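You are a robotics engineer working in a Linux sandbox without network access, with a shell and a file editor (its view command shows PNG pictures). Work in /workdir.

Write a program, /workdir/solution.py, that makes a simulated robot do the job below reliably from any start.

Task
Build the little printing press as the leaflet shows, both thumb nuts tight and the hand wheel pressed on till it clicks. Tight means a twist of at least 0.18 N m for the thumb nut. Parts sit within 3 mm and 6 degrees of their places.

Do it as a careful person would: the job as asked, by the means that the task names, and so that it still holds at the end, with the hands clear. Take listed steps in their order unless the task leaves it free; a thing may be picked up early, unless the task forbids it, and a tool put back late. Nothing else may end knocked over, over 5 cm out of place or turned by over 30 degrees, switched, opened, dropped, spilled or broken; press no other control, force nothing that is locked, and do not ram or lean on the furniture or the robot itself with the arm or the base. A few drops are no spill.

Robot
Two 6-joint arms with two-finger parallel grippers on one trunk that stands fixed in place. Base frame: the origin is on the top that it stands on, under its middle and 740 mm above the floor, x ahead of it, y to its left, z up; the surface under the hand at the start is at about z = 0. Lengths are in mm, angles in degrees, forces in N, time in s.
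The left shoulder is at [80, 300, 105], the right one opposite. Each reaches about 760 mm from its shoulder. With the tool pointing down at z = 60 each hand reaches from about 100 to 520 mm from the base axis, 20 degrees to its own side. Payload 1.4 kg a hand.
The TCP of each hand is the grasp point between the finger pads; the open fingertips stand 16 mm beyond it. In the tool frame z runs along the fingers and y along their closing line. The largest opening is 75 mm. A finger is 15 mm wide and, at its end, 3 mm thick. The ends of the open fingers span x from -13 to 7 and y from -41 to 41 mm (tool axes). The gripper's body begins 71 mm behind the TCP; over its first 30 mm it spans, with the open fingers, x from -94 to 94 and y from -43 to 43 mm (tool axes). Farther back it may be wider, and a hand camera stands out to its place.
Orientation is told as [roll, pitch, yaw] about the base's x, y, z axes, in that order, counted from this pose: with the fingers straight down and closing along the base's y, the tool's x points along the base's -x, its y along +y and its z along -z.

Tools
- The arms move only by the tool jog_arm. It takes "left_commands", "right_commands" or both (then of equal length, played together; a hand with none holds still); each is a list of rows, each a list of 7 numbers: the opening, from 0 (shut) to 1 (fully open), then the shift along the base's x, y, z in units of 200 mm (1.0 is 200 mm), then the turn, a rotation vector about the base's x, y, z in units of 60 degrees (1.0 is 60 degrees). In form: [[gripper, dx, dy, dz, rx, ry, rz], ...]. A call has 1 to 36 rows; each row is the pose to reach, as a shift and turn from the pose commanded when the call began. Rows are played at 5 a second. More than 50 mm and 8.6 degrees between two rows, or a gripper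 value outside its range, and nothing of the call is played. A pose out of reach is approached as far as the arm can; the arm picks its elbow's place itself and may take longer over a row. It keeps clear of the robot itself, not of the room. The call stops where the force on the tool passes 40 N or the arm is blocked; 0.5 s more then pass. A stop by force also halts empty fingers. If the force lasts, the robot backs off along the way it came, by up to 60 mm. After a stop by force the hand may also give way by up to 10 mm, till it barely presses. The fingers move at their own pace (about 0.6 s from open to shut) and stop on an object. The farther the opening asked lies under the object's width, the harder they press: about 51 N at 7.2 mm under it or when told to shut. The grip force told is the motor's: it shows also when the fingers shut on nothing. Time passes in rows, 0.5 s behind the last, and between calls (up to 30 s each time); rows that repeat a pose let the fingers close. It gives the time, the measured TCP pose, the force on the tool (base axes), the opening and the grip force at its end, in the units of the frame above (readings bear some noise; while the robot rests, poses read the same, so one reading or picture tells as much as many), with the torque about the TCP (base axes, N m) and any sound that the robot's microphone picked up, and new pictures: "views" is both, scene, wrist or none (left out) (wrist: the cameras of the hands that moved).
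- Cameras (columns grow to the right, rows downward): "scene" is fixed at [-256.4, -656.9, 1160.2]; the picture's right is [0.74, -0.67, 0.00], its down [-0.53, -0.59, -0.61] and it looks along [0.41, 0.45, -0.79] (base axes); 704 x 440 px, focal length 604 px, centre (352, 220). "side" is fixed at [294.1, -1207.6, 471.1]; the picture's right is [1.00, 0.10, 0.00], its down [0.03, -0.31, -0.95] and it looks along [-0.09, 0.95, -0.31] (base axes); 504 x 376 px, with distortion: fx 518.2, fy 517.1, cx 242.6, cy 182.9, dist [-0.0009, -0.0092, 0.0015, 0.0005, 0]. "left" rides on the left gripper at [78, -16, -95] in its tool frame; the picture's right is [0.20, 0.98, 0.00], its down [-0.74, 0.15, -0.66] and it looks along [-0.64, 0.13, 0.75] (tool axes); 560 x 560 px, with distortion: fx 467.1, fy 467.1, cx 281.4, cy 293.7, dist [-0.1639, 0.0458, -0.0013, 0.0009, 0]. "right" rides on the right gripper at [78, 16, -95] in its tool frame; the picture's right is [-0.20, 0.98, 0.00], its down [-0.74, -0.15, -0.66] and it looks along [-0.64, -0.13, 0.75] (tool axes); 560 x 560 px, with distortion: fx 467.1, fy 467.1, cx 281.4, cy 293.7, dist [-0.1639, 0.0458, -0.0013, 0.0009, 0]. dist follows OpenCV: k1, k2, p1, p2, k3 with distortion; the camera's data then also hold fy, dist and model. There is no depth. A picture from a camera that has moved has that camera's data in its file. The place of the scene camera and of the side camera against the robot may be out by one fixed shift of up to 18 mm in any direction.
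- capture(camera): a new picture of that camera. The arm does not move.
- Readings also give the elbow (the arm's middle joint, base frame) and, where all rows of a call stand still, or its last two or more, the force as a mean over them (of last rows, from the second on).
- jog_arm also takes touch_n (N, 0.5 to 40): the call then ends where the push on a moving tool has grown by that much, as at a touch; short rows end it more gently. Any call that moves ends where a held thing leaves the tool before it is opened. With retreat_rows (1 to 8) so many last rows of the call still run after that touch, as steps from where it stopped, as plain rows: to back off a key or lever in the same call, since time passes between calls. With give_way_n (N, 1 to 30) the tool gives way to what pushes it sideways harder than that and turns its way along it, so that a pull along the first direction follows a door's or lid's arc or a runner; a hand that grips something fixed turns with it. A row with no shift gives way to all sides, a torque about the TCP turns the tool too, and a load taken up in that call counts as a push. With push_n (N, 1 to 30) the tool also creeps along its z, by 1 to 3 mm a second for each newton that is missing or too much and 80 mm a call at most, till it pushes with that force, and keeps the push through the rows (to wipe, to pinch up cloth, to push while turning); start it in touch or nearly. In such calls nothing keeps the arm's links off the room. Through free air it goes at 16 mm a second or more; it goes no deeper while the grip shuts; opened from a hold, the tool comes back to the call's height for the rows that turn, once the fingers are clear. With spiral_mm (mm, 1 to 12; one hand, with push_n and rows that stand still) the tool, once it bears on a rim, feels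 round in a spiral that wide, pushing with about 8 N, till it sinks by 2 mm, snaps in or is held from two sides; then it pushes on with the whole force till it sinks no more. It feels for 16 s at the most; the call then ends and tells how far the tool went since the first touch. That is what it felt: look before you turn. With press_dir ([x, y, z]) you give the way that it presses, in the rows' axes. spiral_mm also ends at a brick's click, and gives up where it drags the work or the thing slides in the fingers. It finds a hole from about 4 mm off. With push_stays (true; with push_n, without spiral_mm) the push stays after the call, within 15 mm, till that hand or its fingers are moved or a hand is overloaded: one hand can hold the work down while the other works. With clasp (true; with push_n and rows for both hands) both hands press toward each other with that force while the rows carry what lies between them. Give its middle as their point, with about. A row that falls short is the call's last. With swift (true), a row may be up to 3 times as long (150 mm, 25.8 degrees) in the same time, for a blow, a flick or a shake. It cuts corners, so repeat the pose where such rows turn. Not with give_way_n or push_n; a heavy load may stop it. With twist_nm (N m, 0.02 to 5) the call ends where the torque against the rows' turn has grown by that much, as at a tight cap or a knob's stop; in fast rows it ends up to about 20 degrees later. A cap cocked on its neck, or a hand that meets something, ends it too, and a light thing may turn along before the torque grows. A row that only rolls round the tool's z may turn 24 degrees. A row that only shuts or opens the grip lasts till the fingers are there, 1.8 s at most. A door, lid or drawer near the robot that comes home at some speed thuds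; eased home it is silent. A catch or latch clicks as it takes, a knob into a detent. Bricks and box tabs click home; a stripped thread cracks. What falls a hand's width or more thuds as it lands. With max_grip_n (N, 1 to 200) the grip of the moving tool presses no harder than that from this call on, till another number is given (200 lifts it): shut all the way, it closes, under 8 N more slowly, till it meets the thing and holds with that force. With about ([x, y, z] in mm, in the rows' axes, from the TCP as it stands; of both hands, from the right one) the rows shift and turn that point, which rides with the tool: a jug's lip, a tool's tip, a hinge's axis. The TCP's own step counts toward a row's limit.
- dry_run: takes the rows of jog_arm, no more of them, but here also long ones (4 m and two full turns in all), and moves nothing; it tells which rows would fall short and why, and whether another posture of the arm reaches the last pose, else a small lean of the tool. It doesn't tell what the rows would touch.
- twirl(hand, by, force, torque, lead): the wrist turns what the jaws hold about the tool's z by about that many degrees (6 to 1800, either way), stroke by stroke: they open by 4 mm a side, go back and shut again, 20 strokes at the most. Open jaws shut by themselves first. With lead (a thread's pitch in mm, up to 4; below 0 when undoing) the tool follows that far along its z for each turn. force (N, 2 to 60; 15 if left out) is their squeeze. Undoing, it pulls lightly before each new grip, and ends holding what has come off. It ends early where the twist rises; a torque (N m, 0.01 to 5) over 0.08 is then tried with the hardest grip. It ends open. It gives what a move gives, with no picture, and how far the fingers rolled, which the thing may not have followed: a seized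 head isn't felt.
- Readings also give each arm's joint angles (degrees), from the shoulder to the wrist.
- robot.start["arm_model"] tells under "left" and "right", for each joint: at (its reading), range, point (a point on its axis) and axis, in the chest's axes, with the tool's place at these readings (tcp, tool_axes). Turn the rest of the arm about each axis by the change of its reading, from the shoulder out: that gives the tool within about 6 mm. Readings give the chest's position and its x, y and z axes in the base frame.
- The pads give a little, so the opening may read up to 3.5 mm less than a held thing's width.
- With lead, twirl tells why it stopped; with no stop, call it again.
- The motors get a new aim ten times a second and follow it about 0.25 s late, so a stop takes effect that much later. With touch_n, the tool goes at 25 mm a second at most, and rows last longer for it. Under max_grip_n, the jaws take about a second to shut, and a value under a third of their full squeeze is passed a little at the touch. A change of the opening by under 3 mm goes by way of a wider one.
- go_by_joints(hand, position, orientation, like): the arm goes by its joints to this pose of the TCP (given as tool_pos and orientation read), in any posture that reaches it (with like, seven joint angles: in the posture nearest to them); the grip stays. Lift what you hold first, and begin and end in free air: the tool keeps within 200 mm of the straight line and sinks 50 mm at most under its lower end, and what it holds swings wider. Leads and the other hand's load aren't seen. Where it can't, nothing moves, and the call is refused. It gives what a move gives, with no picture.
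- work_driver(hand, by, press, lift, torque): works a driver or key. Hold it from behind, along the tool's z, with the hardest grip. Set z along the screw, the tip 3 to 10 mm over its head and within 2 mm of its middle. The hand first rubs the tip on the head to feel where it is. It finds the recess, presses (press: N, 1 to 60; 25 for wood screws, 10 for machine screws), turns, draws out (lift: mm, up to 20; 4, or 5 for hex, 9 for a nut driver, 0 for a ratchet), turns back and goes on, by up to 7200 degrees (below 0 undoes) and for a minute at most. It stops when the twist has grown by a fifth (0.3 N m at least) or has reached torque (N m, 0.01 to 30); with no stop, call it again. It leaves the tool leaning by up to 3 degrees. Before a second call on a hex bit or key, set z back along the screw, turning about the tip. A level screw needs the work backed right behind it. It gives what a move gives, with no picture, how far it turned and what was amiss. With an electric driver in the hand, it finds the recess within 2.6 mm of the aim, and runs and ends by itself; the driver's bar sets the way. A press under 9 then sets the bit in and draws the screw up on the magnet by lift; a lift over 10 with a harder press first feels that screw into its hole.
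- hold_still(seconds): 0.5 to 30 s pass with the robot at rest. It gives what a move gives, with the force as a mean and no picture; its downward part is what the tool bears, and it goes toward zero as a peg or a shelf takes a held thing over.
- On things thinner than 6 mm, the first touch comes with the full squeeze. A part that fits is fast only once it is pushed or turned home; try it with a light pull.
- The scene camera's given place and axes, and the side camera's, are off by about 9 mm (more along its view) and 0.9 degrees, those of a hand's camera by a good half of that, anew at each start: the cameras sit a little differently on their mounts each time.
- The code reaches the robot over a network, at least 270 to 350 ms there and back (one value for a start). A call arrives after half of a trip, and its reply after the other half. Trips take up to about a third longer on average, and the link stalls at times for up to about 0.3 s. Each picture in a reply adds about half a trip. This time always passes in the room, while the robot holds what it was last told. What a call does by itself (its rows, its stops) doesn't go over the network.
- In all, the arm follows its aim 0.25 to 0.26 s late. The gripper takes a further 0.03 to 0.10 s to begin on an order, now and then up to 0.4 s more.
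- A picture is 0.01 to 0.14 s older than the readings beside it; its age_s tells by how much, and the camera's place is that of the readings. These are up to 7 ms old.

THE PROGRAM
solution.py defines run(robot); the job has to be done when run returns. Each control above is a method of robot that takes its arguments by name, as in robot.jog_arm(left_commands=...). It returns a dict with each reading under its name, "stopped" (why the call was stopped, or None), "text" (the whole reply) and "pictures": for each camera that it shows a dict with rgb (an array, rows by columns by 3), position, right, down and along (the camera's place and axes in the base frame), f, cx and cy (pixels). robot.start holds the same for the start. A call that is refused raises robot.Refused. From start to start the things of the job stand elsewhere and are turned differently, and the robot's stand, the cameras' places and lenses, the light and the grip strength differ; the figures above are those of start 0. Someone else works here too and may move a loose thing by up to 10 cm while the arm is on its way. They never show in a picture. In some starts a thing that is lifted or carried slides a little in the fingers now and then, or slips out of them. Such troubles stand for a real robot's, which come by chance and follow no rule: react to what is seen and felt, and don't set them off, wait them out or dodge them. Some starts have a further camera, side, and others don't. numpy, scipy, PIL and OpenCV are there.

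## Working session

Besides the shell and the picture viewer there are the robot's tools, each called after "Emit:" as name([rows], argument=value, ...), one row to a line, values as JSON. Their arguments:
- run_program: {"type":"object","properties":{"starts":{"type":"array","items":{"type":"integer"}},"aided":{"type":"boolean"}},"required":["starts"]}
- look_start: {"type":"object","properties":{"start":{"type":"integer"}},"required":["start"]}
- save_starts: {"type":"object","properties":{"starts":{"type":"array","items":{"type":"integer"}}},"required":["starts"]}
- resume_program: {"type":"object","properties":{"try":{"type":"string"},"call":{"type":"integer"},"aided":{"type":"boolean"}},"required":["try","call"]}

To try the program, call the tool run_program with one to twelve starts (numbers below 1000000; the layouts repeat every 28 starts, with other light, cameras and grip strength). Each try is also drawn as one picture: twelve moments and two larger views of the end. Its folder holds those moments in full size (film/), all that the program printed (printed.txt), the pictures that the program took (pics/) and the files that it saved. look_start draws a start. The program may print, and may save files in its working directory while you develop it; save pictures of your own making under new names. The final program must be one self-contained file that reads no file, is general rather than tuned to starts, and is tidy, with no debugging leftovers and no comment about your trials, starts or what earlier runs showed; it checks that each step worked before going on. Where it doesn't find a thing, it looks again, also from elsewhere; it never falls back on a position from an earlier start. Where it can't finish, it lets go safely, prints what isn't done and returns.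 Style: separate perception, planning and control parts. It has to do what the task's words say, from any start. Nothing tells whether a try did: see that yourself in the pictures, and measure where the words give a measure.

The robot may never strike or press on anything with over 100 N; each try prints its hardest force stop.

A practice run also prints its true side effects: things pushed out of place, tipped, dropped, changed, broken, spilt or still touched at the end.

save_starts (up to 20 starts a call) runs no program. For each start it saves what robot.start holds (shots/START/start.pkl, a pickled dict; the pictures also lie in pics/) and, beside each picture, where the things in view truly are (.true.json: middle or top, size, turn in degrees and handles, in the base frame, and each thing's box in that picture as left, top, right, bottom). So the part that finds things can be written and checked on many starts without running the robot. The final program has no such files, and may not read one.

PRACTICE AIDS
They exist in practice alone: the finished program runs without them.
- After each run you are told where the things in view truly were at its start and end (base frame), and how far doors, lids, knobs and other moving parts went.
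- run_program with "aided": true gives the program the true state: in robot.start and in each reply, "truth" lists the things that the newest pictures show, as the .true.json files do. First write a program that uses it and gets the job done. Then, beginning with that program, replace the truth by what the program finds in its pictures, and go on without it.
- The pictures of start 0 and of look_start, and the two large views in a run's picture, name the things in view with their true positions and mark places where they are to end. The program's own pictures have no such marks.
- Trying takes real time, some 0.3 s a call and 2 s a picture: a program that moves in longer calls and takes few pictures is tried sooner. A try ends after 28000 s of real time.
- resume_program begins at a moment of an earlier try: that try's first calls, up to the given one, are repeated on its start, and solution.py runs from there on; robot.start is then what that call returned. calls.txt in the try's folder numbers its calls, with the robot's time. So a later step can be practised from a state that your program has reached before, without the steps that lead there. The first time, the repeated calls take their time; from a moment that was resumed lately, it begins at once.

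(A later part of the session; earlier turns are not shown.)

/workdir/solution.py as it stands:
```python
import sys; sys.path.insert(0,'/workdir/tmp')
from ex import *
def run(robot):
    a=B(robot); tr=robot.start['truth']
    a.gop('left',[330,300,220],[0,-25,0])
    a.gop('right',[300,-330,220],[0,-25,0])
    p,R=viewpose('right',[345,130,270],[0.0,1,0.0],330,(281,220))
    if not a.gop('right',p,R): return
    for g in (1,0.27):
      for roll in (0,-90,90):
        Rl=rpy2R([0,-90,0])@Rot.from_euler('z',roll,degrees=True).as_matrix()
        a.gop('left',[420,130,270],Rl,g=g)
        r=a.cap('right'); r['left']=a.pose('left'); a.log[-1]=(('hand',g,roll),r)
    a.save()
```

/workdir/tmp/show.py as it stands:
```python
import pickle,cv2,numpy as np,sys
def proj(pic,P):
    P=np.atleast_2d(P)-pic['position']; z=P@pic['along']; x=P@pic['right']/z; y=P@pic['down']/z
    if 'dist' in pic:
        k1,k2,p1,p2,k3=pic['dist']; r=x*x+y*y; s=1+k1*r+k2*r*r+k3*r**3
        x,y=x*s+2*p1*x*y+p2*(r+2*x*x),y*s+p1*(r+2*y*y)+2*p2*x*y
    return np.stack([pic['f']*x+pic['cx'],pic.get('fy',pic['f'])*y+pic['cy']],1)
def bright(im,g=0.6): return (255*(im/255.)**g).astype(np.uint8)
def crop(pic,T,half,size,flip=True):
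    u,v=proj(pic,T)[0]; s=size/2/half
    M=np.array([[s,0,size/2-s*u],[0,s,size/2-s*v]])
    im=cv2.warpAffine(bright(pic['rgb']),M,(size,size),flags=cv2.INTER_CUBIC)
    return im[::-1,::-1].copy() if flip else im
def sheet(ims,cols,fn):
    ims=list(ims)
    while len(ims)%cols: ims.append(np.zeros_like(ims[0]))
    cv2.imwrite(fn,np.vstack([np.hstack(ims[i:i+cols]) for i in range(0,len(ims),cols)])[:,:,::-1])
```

View /workdir/tmp/a.png

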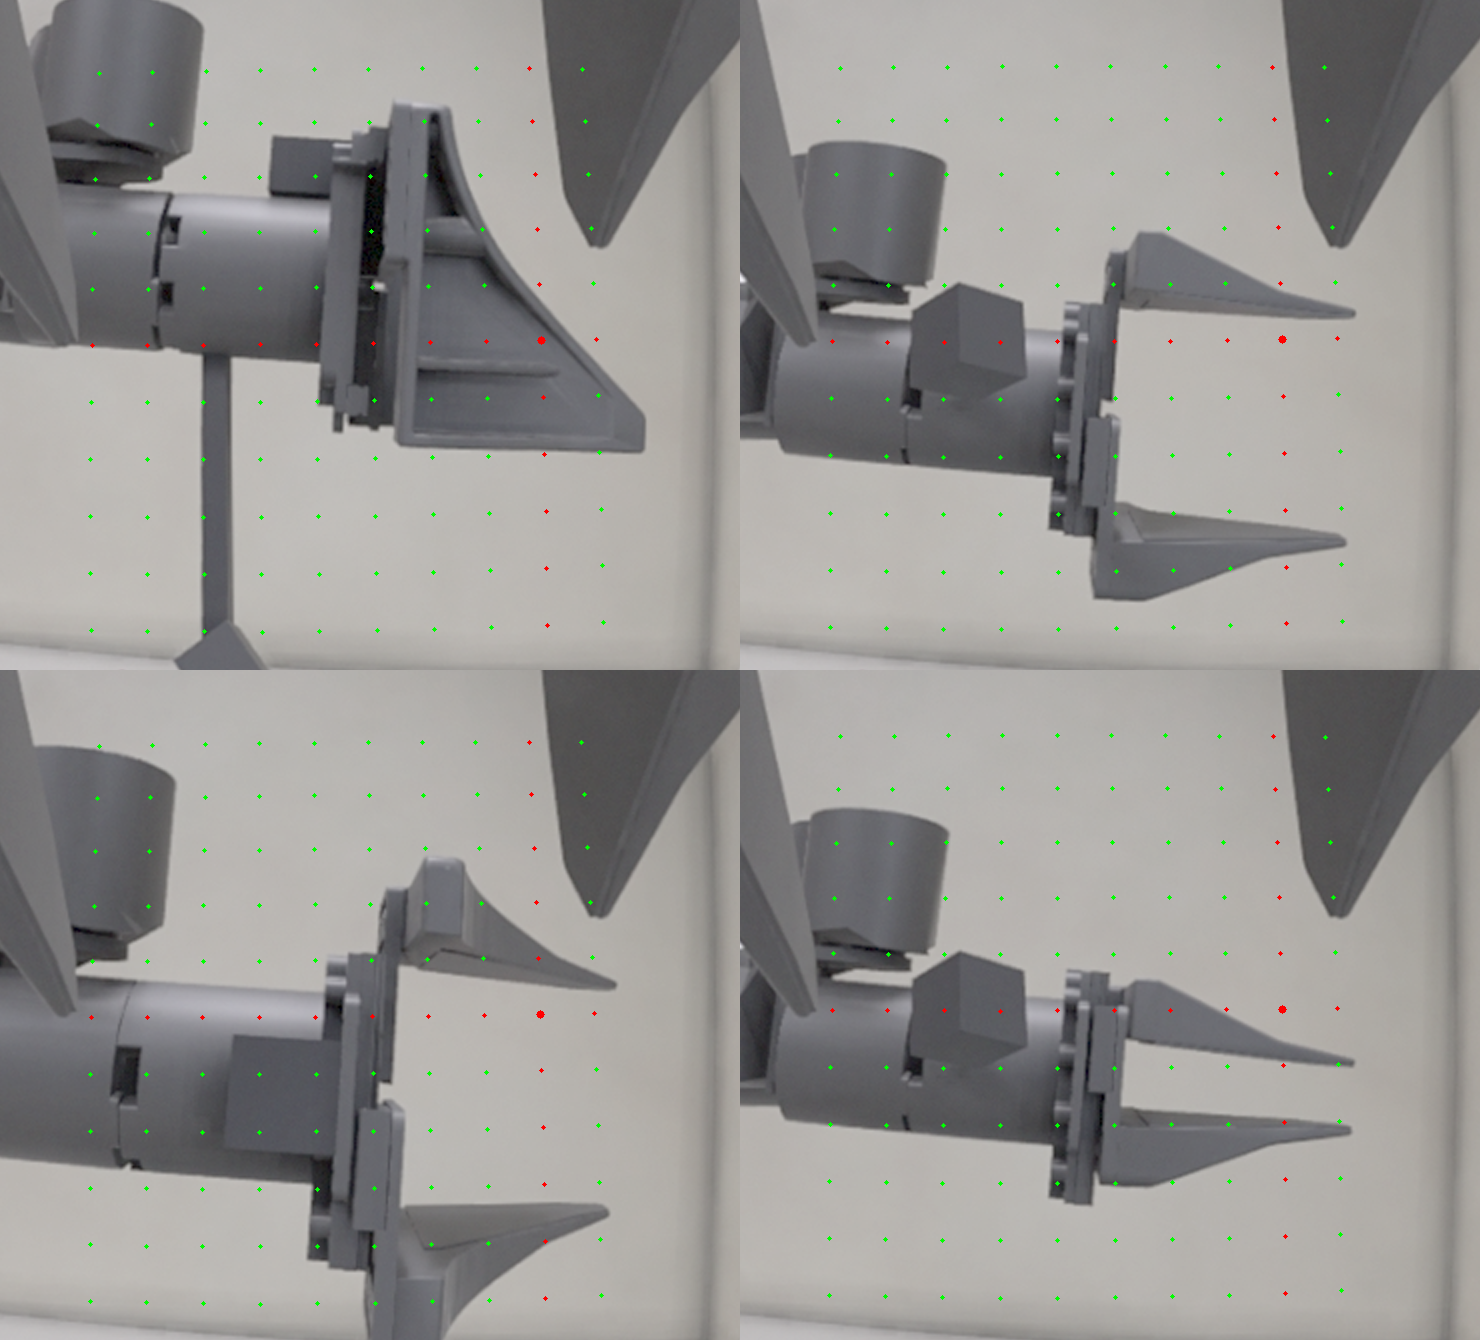

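```bash
cd /workdir
cat > tmp/rect.py <<'E'
import sys; sys.path.insert(0,'tmp')
from show import *
L=pickle.load(open('runs/007_start13/log.pkl','rb'))
def rect(pic,x0,x1,y0,y1,s=1.5,z=6):
    X,Y=np.meshgrid(np.arange(x1,x0,-1/s),np.arange(y1,y0,-1/s),indexing='ij')
    P=np.stack([X.ravel(),Y.ravel(),np.full(X.size,z)],1)
    u=proj(pic,P).astype(np.float32)
    d=P-pic['position']; d/=np.linalg.norm(d,axis=1)[:,None]; u[d@pic['along']<0.7]=-10
    return cv2.remap(bright(pic['rgb']),u[:,0].reshape(X.shape),u[:,1].reshape(X.shape),cv2.INTER_LINEAR)
st=pickle.load(open('shots/2/start.pkl','rb'))
a=rect(st['pictures']['scene'],100,700,-250,770,1.4)
g=cv2.cvtColor(a,cv2.COLOR_RGB2GRAY).astype(np.float32)
b=rect(L[26][1]['pictures']['left'],150,500,400,700,2)
c=rect(L[46][1]['pictures']['right'],150,500,-300,0,2)
cv2.imwrite('tmp/a.png',np.vstack([a,cv2.copyMakeBorder(np.hstack([b,c]),0,0,0,a.shape[1]-1200,0)])[:,:,::-1])
E
python3 tmp/rect.py
```

```text
(no output)
```

View /workdir/tmp/a.png

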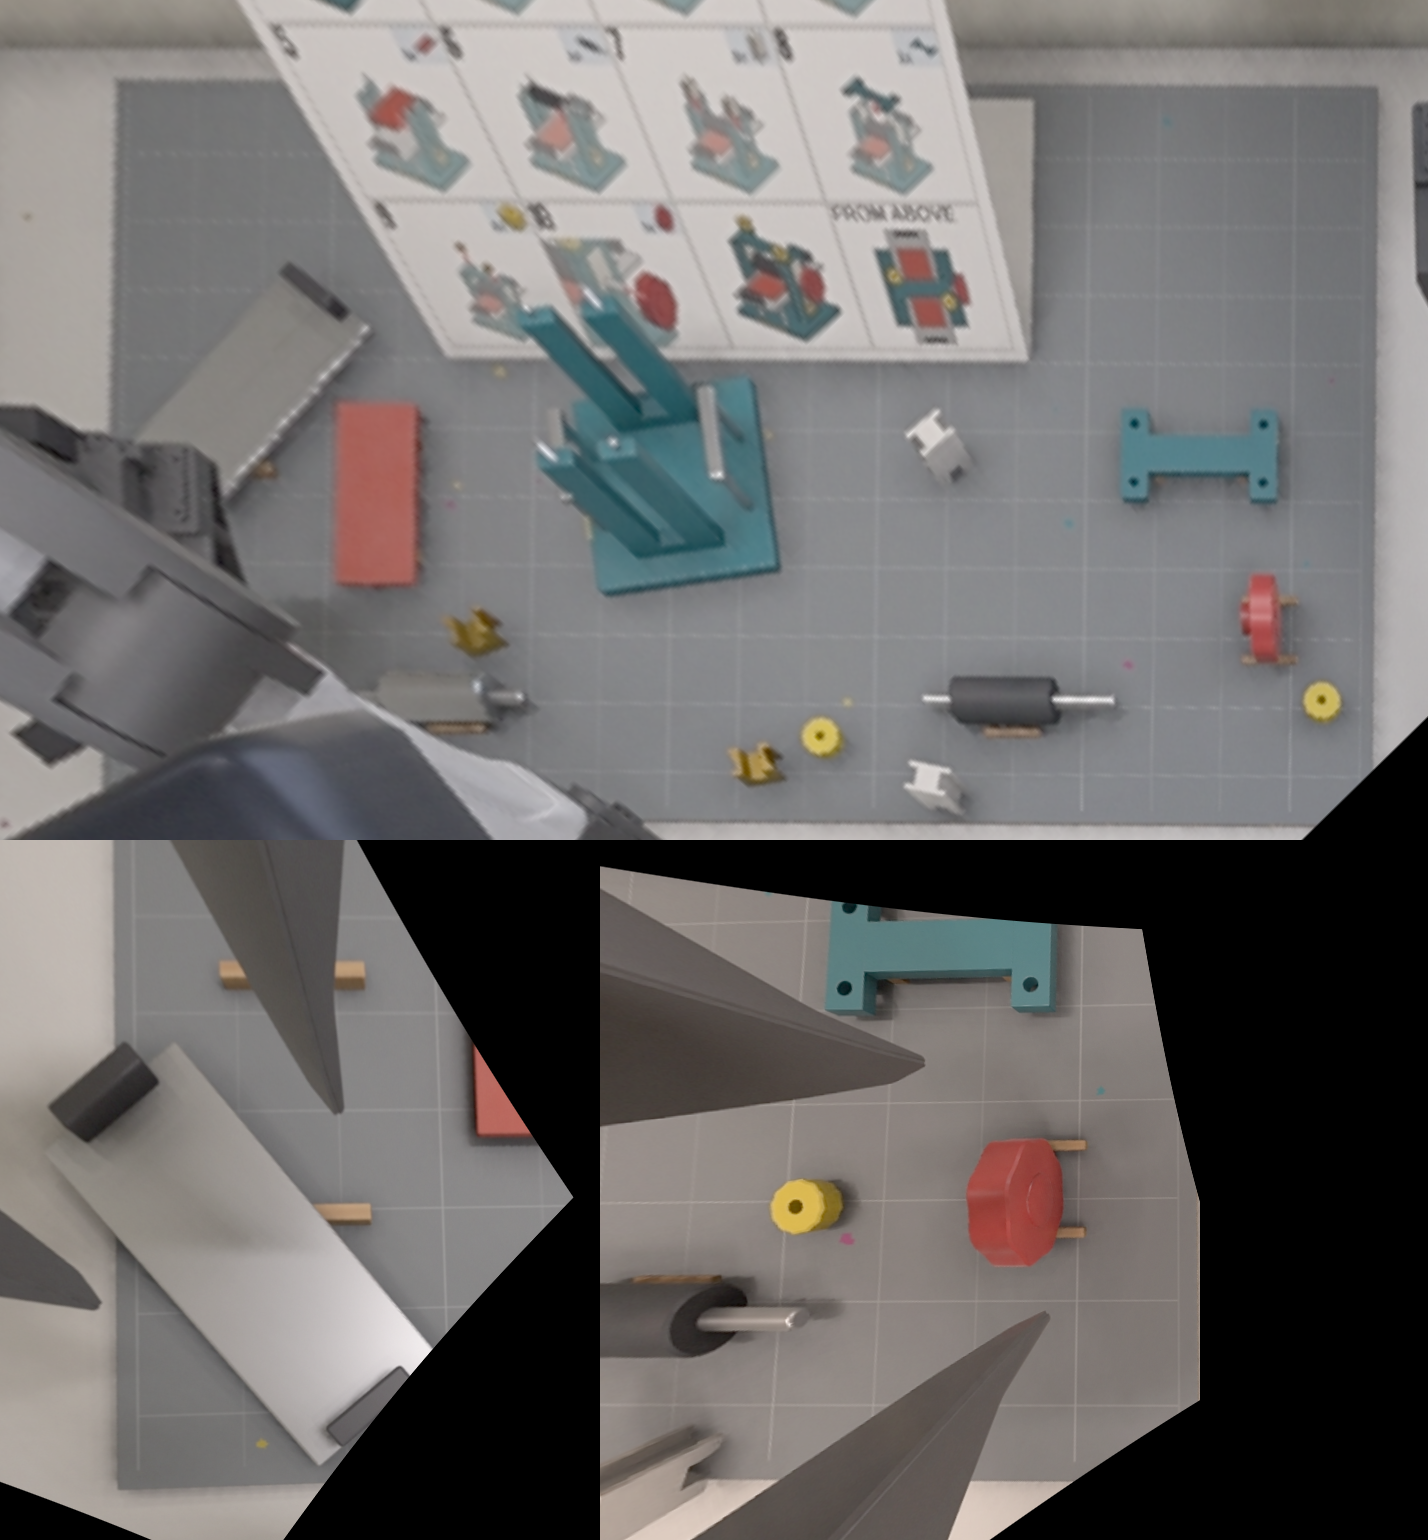

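```bash
mkdir -p /workdir/src; cd /workdir; cat > src/p00_geometry.py <<'E'
"""Builds the little printing press with a two-armed robot.

The file has three parts. PERCEPTION places each hand camera against the grid of
the work board and fits solid models of the parts to the pictures. PLANNING
chooses grasps, viewpoints and paths. CONTROL moves the arms and carries out the
leaflet's steps, checking each one. Lengths are in mm; poses are 4 x 4 matrices.
"""
import itertools
from dataclasses import dataclass, field

import cv2
import numpy as np
from scipy import ndimage
from scipy.optimize import least_squares
from scipy.spatial.transform import Rotation

# =============================================================================
# Geometry
# =============================================================================

X, Y, Z = np.eye(3)


def unit(v):
    v = np.asarray(v, float)
    return v / np.maximum(np.linalg.norm(v, axis=-1, keepdims=True), 1e-12)


def exp_so3(v):
    return cv2.Rodrigues(np.asarray(v, float))[0]


def log_so3(r):
    return Rotation.from_matrix(r).as_rotvec()


def nearest_rotation(m):
    u, _, vt = np.linalg.svd(m)
    return u @ vt


def pose(position=(0, 0, 0), rotation=None):
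    t = np.eye(4)
    t[:3, 3] = position
    if rotation is not None:
        t[:3, :3] = rotation
    return t


def shift(x=0.0, y=0.0, z=0.0):
    return pose((x, y, z))


def turn(axis, degrees):
    return pose(rotation=exp_so3(unit(axis) * np.radians(degrees)))


def twist(v):
    """The pose made of a shift v[:3] and a rotation vector v[3:] (radians)."""
    return pose(v[:3], exp_so3(v[3:]))


def inverse(t):
    return pose(-t[:3, :3].T @ t[:3, 3], t[:3, :3].T)


def apply(t, points):
    return np.asarray(points, float) @ t[:3, :3].T + t[:3, 3]


def difference(a, b):
    """Shift and rotation vector (radians) that lead from pose a to pose b."""
    return np.r_[b[:3, 3] - a[:3, 3], log_so3(b[:3, :3] @ a[:3, :3].T)]


def displaced(t, d):
    """Pose t shifted by d[:3] and turned about its own origin by d[3:]."""
    return pose(t[:3, 3] + d[:3], exp_so3(d[3:]) @ t[:3, :3])


def gap(a, b):
    """Distance (mm) and angle (degrees) between two poses."""
    d = difference(a, b)
    return float(np.linalg.norm(d[:3])), float(np.degrees(np.linalg.norm(d[3:])))


def between(a, b, u):
    return displaced(a, difference(a, b) * u)


def angle_between(a, b):
    return float(np.degrees(np.arccos(np.clip(unit(a) @ unit(b), -1, 1))))


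def swing(a, b):
    """The smallest rotation that takes direction a to direction b."""
    a, b = unit(a), unit(b)
    axis = np.cross(a, b)
    if np.linalg.norm(axis) < 1e-9:
        return np.eye(3) if a @ b > 0 else exp_so3(np.pi * unit(np.cross(a, X if abs(a[0]) < 0.9 else Y)))
    return exp_so3(unit(axis) * np.arccos(np.clip(a @ b, -1, 1)))


def heading(t):
    return float(np.degrees(np.arctan2(t[1, 0], t[0, 0])))


def wrap(angle, period=360.0):
    return (angle + period / 2) % period - period / 2
E
cat > src/p20_camera.py <<'E'
# =============================================================================
# PERCEPTION: pictures and the grid of the work board
# =============================================================================

GRID_PITCH = 50.0
BOARD_TOP = 6.0


class Picture:
    """One picture, its lens and the camera's pose (right, down, along) in the world."""

    def __init__(self, data):
        self.rgb = np.ascontiguousarray(data["rgb"])
        self.height, self.width = self.rgb.shape[:2]
        self.focal = np.array([data["f"], data.get("fy", data["f"])], float)
        self.centre = np.array([data["cx"], data["cy"]], float) - 0.5
        self.dist = np.array(data.get("dist", np.zeros(5)), float)
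        axes = np.array([data["right"], data["down"], data["along"]], float).T
        self.pose = pose(data["position"], nearest_rotation(axes))
        self.blocked = np.zeros((self.height, self.width), bool)
        self.log = cv2.GaussianBlur(np.log(self.rgb.astype(np.float32) + 10), (0, 0), 0.7)

    def pixels(self, points):
        """Pixels of points given in the camera's frame; far outside for those not in view."""
        z = np.maximum(points[..., 2], 1e-3)
        x, y = points[..., 0] / z, points[..., 1] / z
        k1, k2, p1, p2, k3 = self.dist
        r2 = np.minimum(x * x + y * y, 4.0)
        s = 1 + r2 * (k1 + r2 * (k2 + r2 * k3))
        u = x * s + 2 * p1 * x * y + p2 * (r2 + 2 * x * x)
        v = y * s + p1 * (r2 + 2 * y * y) + 2 * p2 * x * y
        return np.clip(np.stack([u, v], -1) * self.focal + self.centre, -5000, 5000)

    def project(self, points):
        return self.pixels(apply(inverse(self.pose), points))

    def rays(self, pixels):
        """Rays in the camera's frame, with z = 1."""
        k = np.array([[self.focal[0], 0, self.centre[0]], [0, self.focal[1], self.centre[1]], [0, 0, 1]])
        flat = np.asarray(pixels, float).reshape(-1, 1, 2)
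        xy = cv2.undistortPointsIter(flat, k, self.dist, None, None, (cv2.TERM_CRITERIA_COUNT, 12, 0))
        return np.c_[xy.reshape(-1, 2), np.ones(len(flat))]

    def on_level(self, pixels, z):
        """Where the rays through these pixels meet the level plane at height z."""
        d = self.rays(pixels) @ self.pose[:3, :3].T
        return self.pose[:3, 3] + d * ((z - self.pose[2, 3]) / np.minimum(d[:, 2], -1e-3))[:, None]

    def sees(self, pixels, margin=3):
        u, v = pixels[..., 0], pixels[..., 1]
        inside = (u >= margin) & (v >= margin) & (u <= self.width - 1 - margin) & (v <= self.height - 1 - margin)
        return inside & ~self.blocked[np.clip(v.round().astype(int), 0, self.height - 1),
                                      np.clip(u.round().astype(int), 0, self.width - 1)]


def sample(image, pixels):
    """Bilinear values of an image at an array of pixels."""
    flat = pixels.reshape(-1, 2).astype(np.float32)
    rows = len(flat) // 1000 + 1
    grid = np.zeros((rows * 1000, 2), np.float32)
    grid[:len(flat)] = flat
    out = cv2.remap(image, grid.reshape(rows, 1000, 2), None, cv2.INTER_LINEAR, borderMode=cv2.BORDER_REPLICATE)
    return out.reshape((rows * 1000,) + image.shape[2:])[:len(flat)].reshape(pixels.shape[:-1] + image.shape[2:])


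def grid_line_points(picture):
    """Middles of thin, slightly bright lines on an even ground: rays, and normals of their sight planes."""
    grey = cv2.GaussianBlur(picture.log.mean(2), (0, 0), 0.9)
    gy, gx = np.gradient(grey)
    gxy, gxx = np.gradient(gx)
    gyy = np.gradient(gy, axis=0)
    a, b, c = (cv2.GaussianBlur(g, (0, 0), 0.8) for g in (gxx, gxy, gyy))
    strength = np.hypot((a - c) / 2, b) - (a + c) / 2
    floor = max(3.5 * np.median(np.abs(a - c)), 0.0012)
    across = 0.5 * np.arctan2(-2 * cv2.GaussianBlur(b, (0, 0), 2.0), cv2.GaussianBlur(c - a, (0, 0), 2.0))
    nx, ny = np.cos(across), np.sin(across)
    step = (gx * nx + gy * ny) / np.maximum(-(gxx * nx * nx + 2 * gxy * nx * ny + gyy * ny * ny), 1e-5)
    v, u = np.nonzero((strength > floor) & (np.abs(step) < 0.6) & ~picture.blocked)
    if len(u) < 50:
        return np.zeros((0, 3)), np.zeros((0, 3))
    normal = np.c_[nx[v, u], ny[v, u]]
    points = np.c_[u, v] + normal * step[v, u, None]
    middle, one, other = (sample(picture.log, points + normal * d) for d in (0, 5, -5))
    rise = (middle - (one + other) / 2).mean(1)
    even = np.abs(one - other).max(1) < 0.03 + 0.5 * rise
    plain = np.ptp(one, axis=1) < 0.5
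    keep = even & plain & (rise > 0.015) & (rise < 0.45) & picture.sees(points, 6)
    mask = np.zeros(grey.shape, np.uint8)
    mask[v[keep], u[keep]] = 1
    _, labels, stats, _ = cv2.connectedComponentsWithStats(cv2.dilate(mask, np.ones((2, 2), np.uint8)))
    keep &= stats[labels[v, u], 2:4].max(1) >= 12
    if keep.sum() < 50:
        return np.zeros((0, 3)), np.zeros((0, 3))
    points, along = points[keep], normal[keep] @ [[0, 1], [-1, 0]]
    rays = picture.rays(points)
    return rays, unit(np.cross(rays, picture.rays(points + along)))


def locate_on_grid(lines, guess, rough):
    """The camera's pose over the grid (whose lines lie at whole pitches, at z = 0), or None.

    Returns the pose and the 6 x 6 information of its shift and turn.
    """
    rays, planes = lines
    if len(rays) < 150:
        return None
    t = guess.copy()
    for width in (0.16, 0.1, 0.06, 0.04, 0.03, 0.03) if rough else ():
        n = planes @ t[:3, :3].T
        axis = np.eye(3)[np.argmin(np.abs(n[:, :2]), 1)]
        miss = (n * axis).sum(1)
        w = np.exp(-(miss / width) ** 2) * ((rays @ t[2, :3]) < -0.35)
        j = np.cross(n, axis)
        t[:3, :3] = exp_so3(np.linalg.solve((j.T * w) @ j + 0.3 * np.eye(3), -(j.T * w) @ miss)) @ t[:3, :3]
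    n = planes @ t[:3, :3].T
    d = rays @ t[:3, :3].T
    keep = (np.abs(n[:, :2]).min(1) < 0.11) & (unit(d)[:, 2] < -0.33)
    if keep.sum() < 150:
        return None
    rays, d, across = rays[keep], d[keep], 1 - np.argmin(np.abs(n[keep, :2]), 1)
    index = np.arange(len(rays))
    if rough:
        heights = t[2, 3] + np.arange(-30, 30.1, 1.0)
        waves = np.exp(2j * np.pi / GRID_PITCH * heights[:, None] * (-d[index, across] / d[:, 2]))
        sums = np.stack([waves[:, across == k].sum(1) for k in (0, 1)], 1)
        best = np.argmax(np.abs(sums).sum(1) * (1 - 0.15 * ((heights - t[2, 3]) / 30) ** 2))
        t[2, 3] = heights[best]
        t[:2, 3] += wrap(-np.angle(sums[best]) * GRID_PITCH / (2 * np.pi) - t[:2, 3], GRID_PITCH)
    for width in (16, 10, 6, 4, 2.5, 1.5, 1.0, 0.8, 0.8):
        d = rays @ t[:3, :3].T
        depth = -t[2, 3] / np.minimum(d[:, 2], -1e-3)
        miss = wrap(t[across, 3] + depth * d[index, across], GRID_PITCH)
        slope = np.eye(3)[across] - np.outer(d[index, across] / d[:, 2], Z)
        per_pixel = depth * np.linalg.norm(slope @ t[:3, :2], axis=1) / 467
        j = np.c_[slope, np.cross(d * depth[:, None], slope)] / per_pixel[:, None]
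        miss = miss / per_pixel
        w = 1 / (1 + (miss / width) ** 2) ** 2
        info = (j.T * w) @ j
        t = displaced(t, np.linalg.solve(info + np.diag([0.05] * 3 + [2000] * 3), -(j.T * w) @ miss))
    good = np.abs(miss) < 0.8
    cell = np.round((t[across, 3] + depth * d[index, across]) / GRID_PITCH)
    counts = [(np.unique(cell[good & (across == k)], return_counts=True)[1] >= 25).sum() for k in (0, 1)]
    if min(counts) < 2 or sum(counts) < 5 or good.sum() < 200 or good.mean() < 0.3:
        return None
    return t, info * min(1.0, 300 / good.sum())
E
cat > build.py <<'E'
import glob,sys
parts=[open(f).read().strip('\n') for f in sorted(glob.glob('/workdir/src/p*.py'))]
txt='\n\n\n'.join(parts)+'\n'
open('/workdir/tmp/lib.py','w').write(txt)
if len(sys.argv)>1: open('/workdir/solution.py','w').write(txt)
E
python3 build.py; cat > tmp/g1.py <<'E'
import sys,pickle,time; sys.path.insert(0,'/workdir/tmp')
from lib import *
np.set_printoptions(precision=1,suppress=True,linewidth=200)
L=pickle.load(open('runs/007_start13/log.pkl','rb'))
B=shift(453,177,6)@turn(Z,1)@shift(20,0,0)
ims=[]
for i,(t,r) in enumerate(L):
    for h,d in r['pictures'].items():
        t0=time.time()
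        p=Picture(d); ln=grid_line_points(p); g=inverse(B)@p.pose
        o=locate_on_grid(ln,g,True)
        if o is None: print(i,h,len(ln[0]),'none'); T=g
        else:
            T,info=o; dd=difference(g,T); sd=np.sqrt(np.diag(np.linalg.inv(info)))
            print(i,h,len(ln[0]),dd[:3],np.degrees(dd[3:]),'sd',np.round(sd[:3],2).tolist(),round(time.time()-t0,2),r[h+'_joint angles'])
        if i in (9,22,26,35,46,54):
            im=(255*(p.rgb/255)**.6).astype(np.uint8)
            for u in p.pixels(ln[0]): im[int(round(u[1])),int(round(u[0]))]=(255,0,0)
            P=np.array([[x,y,0] for x in range(-250,251,50) for y in range(-450,451,50)])
            for u in p.pixels(apply(inverse(T),P)): cv2.circle(im,tuple(int(round(x)) for x in u),4,(0,255,0),1)
            ims.append(im)
from show import sheet
sheet(ims,3,'tmp/a.png')
E
python3 tmp/g1.py
```

```text
4 left 2464 [ 6.9  6.3 -7.7] [-1.5 -0.8 -1.1] sd [0.2, 0.21, 0.24] 0.15 [-23.5, -30.4, 0.0, 135.4, 74.2, 88.7, -76.9]
5 left 2655 [12.4  4.9 -4.3] [-0.4  0.2 -1.2] sd [0.14, 0.08, 0.12] 0.1 [25.9, 12.3, 0.0, 108.4, 50.5, 78.5, -64.8]
8 left 3730 [-0.8  6.2 -2.1] [-1.2 -0.1 -0.8] sd [0.27, 0.26, 0.2] 0.13 [28.2, 27.0, 0.0, 78.4, 81.4, 82.6, 36.0]
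9 left 3955 [ 7.4  9.3 -3.4] [-1.2  0.5 -0.5] sd [0.24, 0.22, 0.14] 0.13 [31.1, 31.8, 0.0, 76.5, 82.1, 89.6, -10.1]
10 left 4068 [12.8  5.7 -4.6] [-0.5  0.8 -0.8] sd [0.25, 0.12, 0.13] 0.13 [34.1, 24.2, 0.0, 84.5, 73.9, 92.3, -57.1]
11 left 2894 [ 9.3  5.  -7.3] [-1.1 -1.4 -1.2] sd [0.2, 0.19, 0.21] 0.11 [-38.8, -17.1, 0.0, 124.9, 71.7, 69.8, -100.5]
14 left 2227 [-4.1 -2.7  1.3] [-1.7 -1.6 -0.8] sd [0.47, 0.22, 0.19] 0.09 [-34.7, -0.6, 0.0, 116.3, 69.9, 82.3, 43.5]
15 left 3362 [-2.7  7.1 -3.4] [-2.1 -1.1 -0.7] sd [0.14, 0.3, 0.13] 0.1 [-18.4, 6.8, 0.0, 109.1, 73.5, 89.5, -9.8]
16 left 3675 [ 7.5  7.6 -5.3] [-1.7 -0.1 -0.6] sd [0.22, 0.16, 0.17] 0.09 [-3.6, -3.4, 0.0, 119.7, 69.8, 97.3, -64.5]
19 left 2169 [-4.7  2.9 -3.7] [-1.   0.5 -1.7] sd [0.13, 0.15, 0.15] 0.08 [1.3, -10.3, 0.0, 130.4, 32.0, 120.3, 32.3]
20 left 3450 [-4.5  3.2 -1. ] [-1.9 -0.8 -1.1] sd [0.19, 0.26, 0.13] 0.09 [-21.1, 27.6, 0.0, 77.1, 74.7, 90.6, 18.2]
21 left 2941 [ 5.   9.9 -5.4] [-1.9 -0.3 -0.9] sd [0.16, 0.22, 0.17] 0.11 [-17.3, 24.6, 0.0, 81.7, 73.8, 89.9, -58.0]
22 left 988 none
23 left 1418 [-4.4  2.1 -5.4] [-1.5 -0.7 -1.7] sd [0.15, 0.16, 0.22] 0.09 [-47.5, -26.0, 0.0, 137.0, 33.7, 91.5, -9.4]
24 left 1447 [-3.3 -6.5 -1.5] [-2.3 -0.3 -0.8] sd [0.21, 0.15, 0.22] 0.08 [-24.5, 7.9, 0.0, 105.5, 63.3, 125.0, 72.6]
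25 left 1428 [-3.9 -4.5 -0.3] [-1.6 -2.1 -1.1] sd [0.4, 0.39, 0.16] 0.09 [-53.6, 22.7, 0.0, 76.6, 83.0, 86.2, 44.7]
26 left 1667 [-5.9  4.4 -4.4] [-2.  -1.9 -0.7] sd [0.25, 0.42, 0.2] 0.09 [-48.6, 25.0, 0.0, 73.4, 86.2, 89.8, -10.0]
27 left 2107 [ 0.2  9.4 -8.3] [-2.1 -1.4 -0.7] sd [0.18, 0.42, 0.28] 0.1 [-45.0, 19.9, 0.0, 81.0, 82.3, 93.6, -66.4]
29 right 1439 [-7.2 16.1 -3.1] [ 4.  -2.   0.4] sd [0.34, 0.24, 0.33] 0.09 [72.8, -18.8, 0.0, 132.4, 42.9, 102.9, 16.0]
30 right 1195 [-10.3  13.4   0.1] [ 3.  -2.5  0.5] sd [0.26, 0.28, 0.49] 0.08 [60.7, 1.2, 0.0, 110.3, 66.0, 84.0, -82.9]
31 right 1363 [-9.8 15.1 -4.6] [ 3.1 -2.8  0.3] sd [0.22, 0.17, 0.44] 0.09 [62.5, 0.3, 0.0, 111.4, 62.7, 86.4, -41.4]
32 right 2553 [-6.7 15.1 -8.9] [ 3.7 -2.8  0.4] sd [0.21, 0.23, 0.26] 0.08 [64.5, 1.4, 0.0, 110.3, 62.1, 92.1, 10.5]
33 right 1839 [ -6.1   8.1 -11.9] [ 3.1 -4.3  0.6] sd [0.17, 0.39, 0.22] 0.08 [48.7, 18.6, 0.0, 93.9, 77.7, 75.0, 43.1]
34 right 2551 [-4.1 15.  -2.1] [ 3.1 -3.2  0.3] sd [0.2, 0.2, 0.31] 0.1 [53.7, -12.8, 0.0, 124.5, 43.2, 90.3, -9.6]
35 right 2518 [-4.  12.5  3.2] [ 1.7 -4.1  0.6] sd [0.25, 0.12, 0.18] 0.09 [37.9, -2.3, 0.0, 114.3, 55.9, 67.5, -73.1]
36 right 2266 [-10.7  14.   -7.7] [ 3.2 -2.8  0.3] sd [0.32, 0.23, 0.18] 0.09 [60.7, 26.0, 0.0, 82.7, 78.3, 96.2, -52.4]
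37 right 3161 [ -6.8  14.3 -12.7] [ 3.2 -3.5  0.6] sd [0.23, 0.17, 0.19] 0.12 [53.3, 33.6, 0.0, 71.5, 84.5, 90.1, -10.4]
38 right 3168 [ -4.3   8.7 -10.5] [ 2.7 -4.4  0.7] sd [0.13, 0.34, 0.14] 0.11 [43.7, 27.6, 0.0, 81.3, 77.6, 82.7, 39.5]
41 right 2007 [1.3 9.6 2.1] [ 2.7 -4.3  0.7] sd [0.21, 0.15, 0.17] 0.1 [43.1, 10.4, 0.0, 103.5, 76.7, 119.8, 99.6]
42 right 2156 [ 2.4 10.   0.3] [ 2.9 -4.1  0.4] sd [0.13, 0.23, 0.2] 0.1 [43.2, -17.2, 0.0, 130.2, 51.4, 118.1, 48.3]
45 right 2675 [3.2 3.9 3.7] [-1.1 -4.7  0.7] sd [0.17, 0.14, 0.24] 0.1 [-1.9, -21.0, 0.0, 132.5, 52.3, 62.7, -69.0]
46 right 3233 [-5.2  9.2  1.2] [ 1.1 -4.3  0.3] sd [0.31, 0.16, 0.2] 0.11 [24.4, 0.4, 0.0, 107.7, 72.4, 93.0, -91.4]
47 right 4172 [-1.9 10.3 -6.5] [ 1.4 -4.5  0.7] sd [0.23, 0.14, 0.23] 0.13 [23.8, 4.7, 0.0, 103.2, 74.4, 92.0, -47.6]
48 right 3109 [  0.5   8.3 -10.2] [ 1.3 -4.8  0.6] sd [0.15, 0.31, 0.2] 0.08 [21.2, 7.5, 0.0, 100.2, 75.3, 90.0, -10.4]
49 right 3247 [ 0.7  4.4 -9.4] [ 1.1 -5.2  0.7] sd [0.13, 0.33, 0.16] 0.11 [18.2, 7.6, 0.0, 99.8, 75.2, 88.2, 26.5]
50 right 2405 [-0.5  1.1 -2.2] [ 0.8 -5.3  0.7] sd [0.33, 0.34, 0.2] 0.11 [15.1, 4.6, 0.0, 103.4, 72.6, 87.0, 68.4]
53 right 2374 [ 1.  10.1 -0.6] [ 2.6 -4.3  0.8] sd [0.1, 0.15, 0.14] 0.09 [42.3, 13.8, 0.0, 104.0, 52.0, 117.5, 58.0]
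54 right 2028 [2.5 9.  3.4] [ 1.2 -4.5  0.4] sd [0.16, 0.2, 0.18] 0.07 [22.2, -11.2, 0.0, 133.7, 17.4, 91.6, -10.1]
55 right 2280 [2.1 5.8 5.6] [-0.7 -4.7  0.5] sd [0.15, 0.15, 0.16] 0.08 [1.9, 2.0, 0.0, 119.1, 34.8, 57.0, -62.6]
56 right 3206 [-2.3 10.2 -6.9] [ 1.4 -4.3  0.5] sd [0.22, 0.17, 0.16] 0.08 [24.9, 42.5, 0.0, 55.3, 86.1, 92.6, -47.2]
57 right 3321 [ 0.5  4.8 -8.5] [ 0.8 -5.1  0.7] sd [0.15, 0.26, 0.14] 0.1 [16.4, 44.6, 0.0, 52.0, 86.7, 86.8, 34.2]
```

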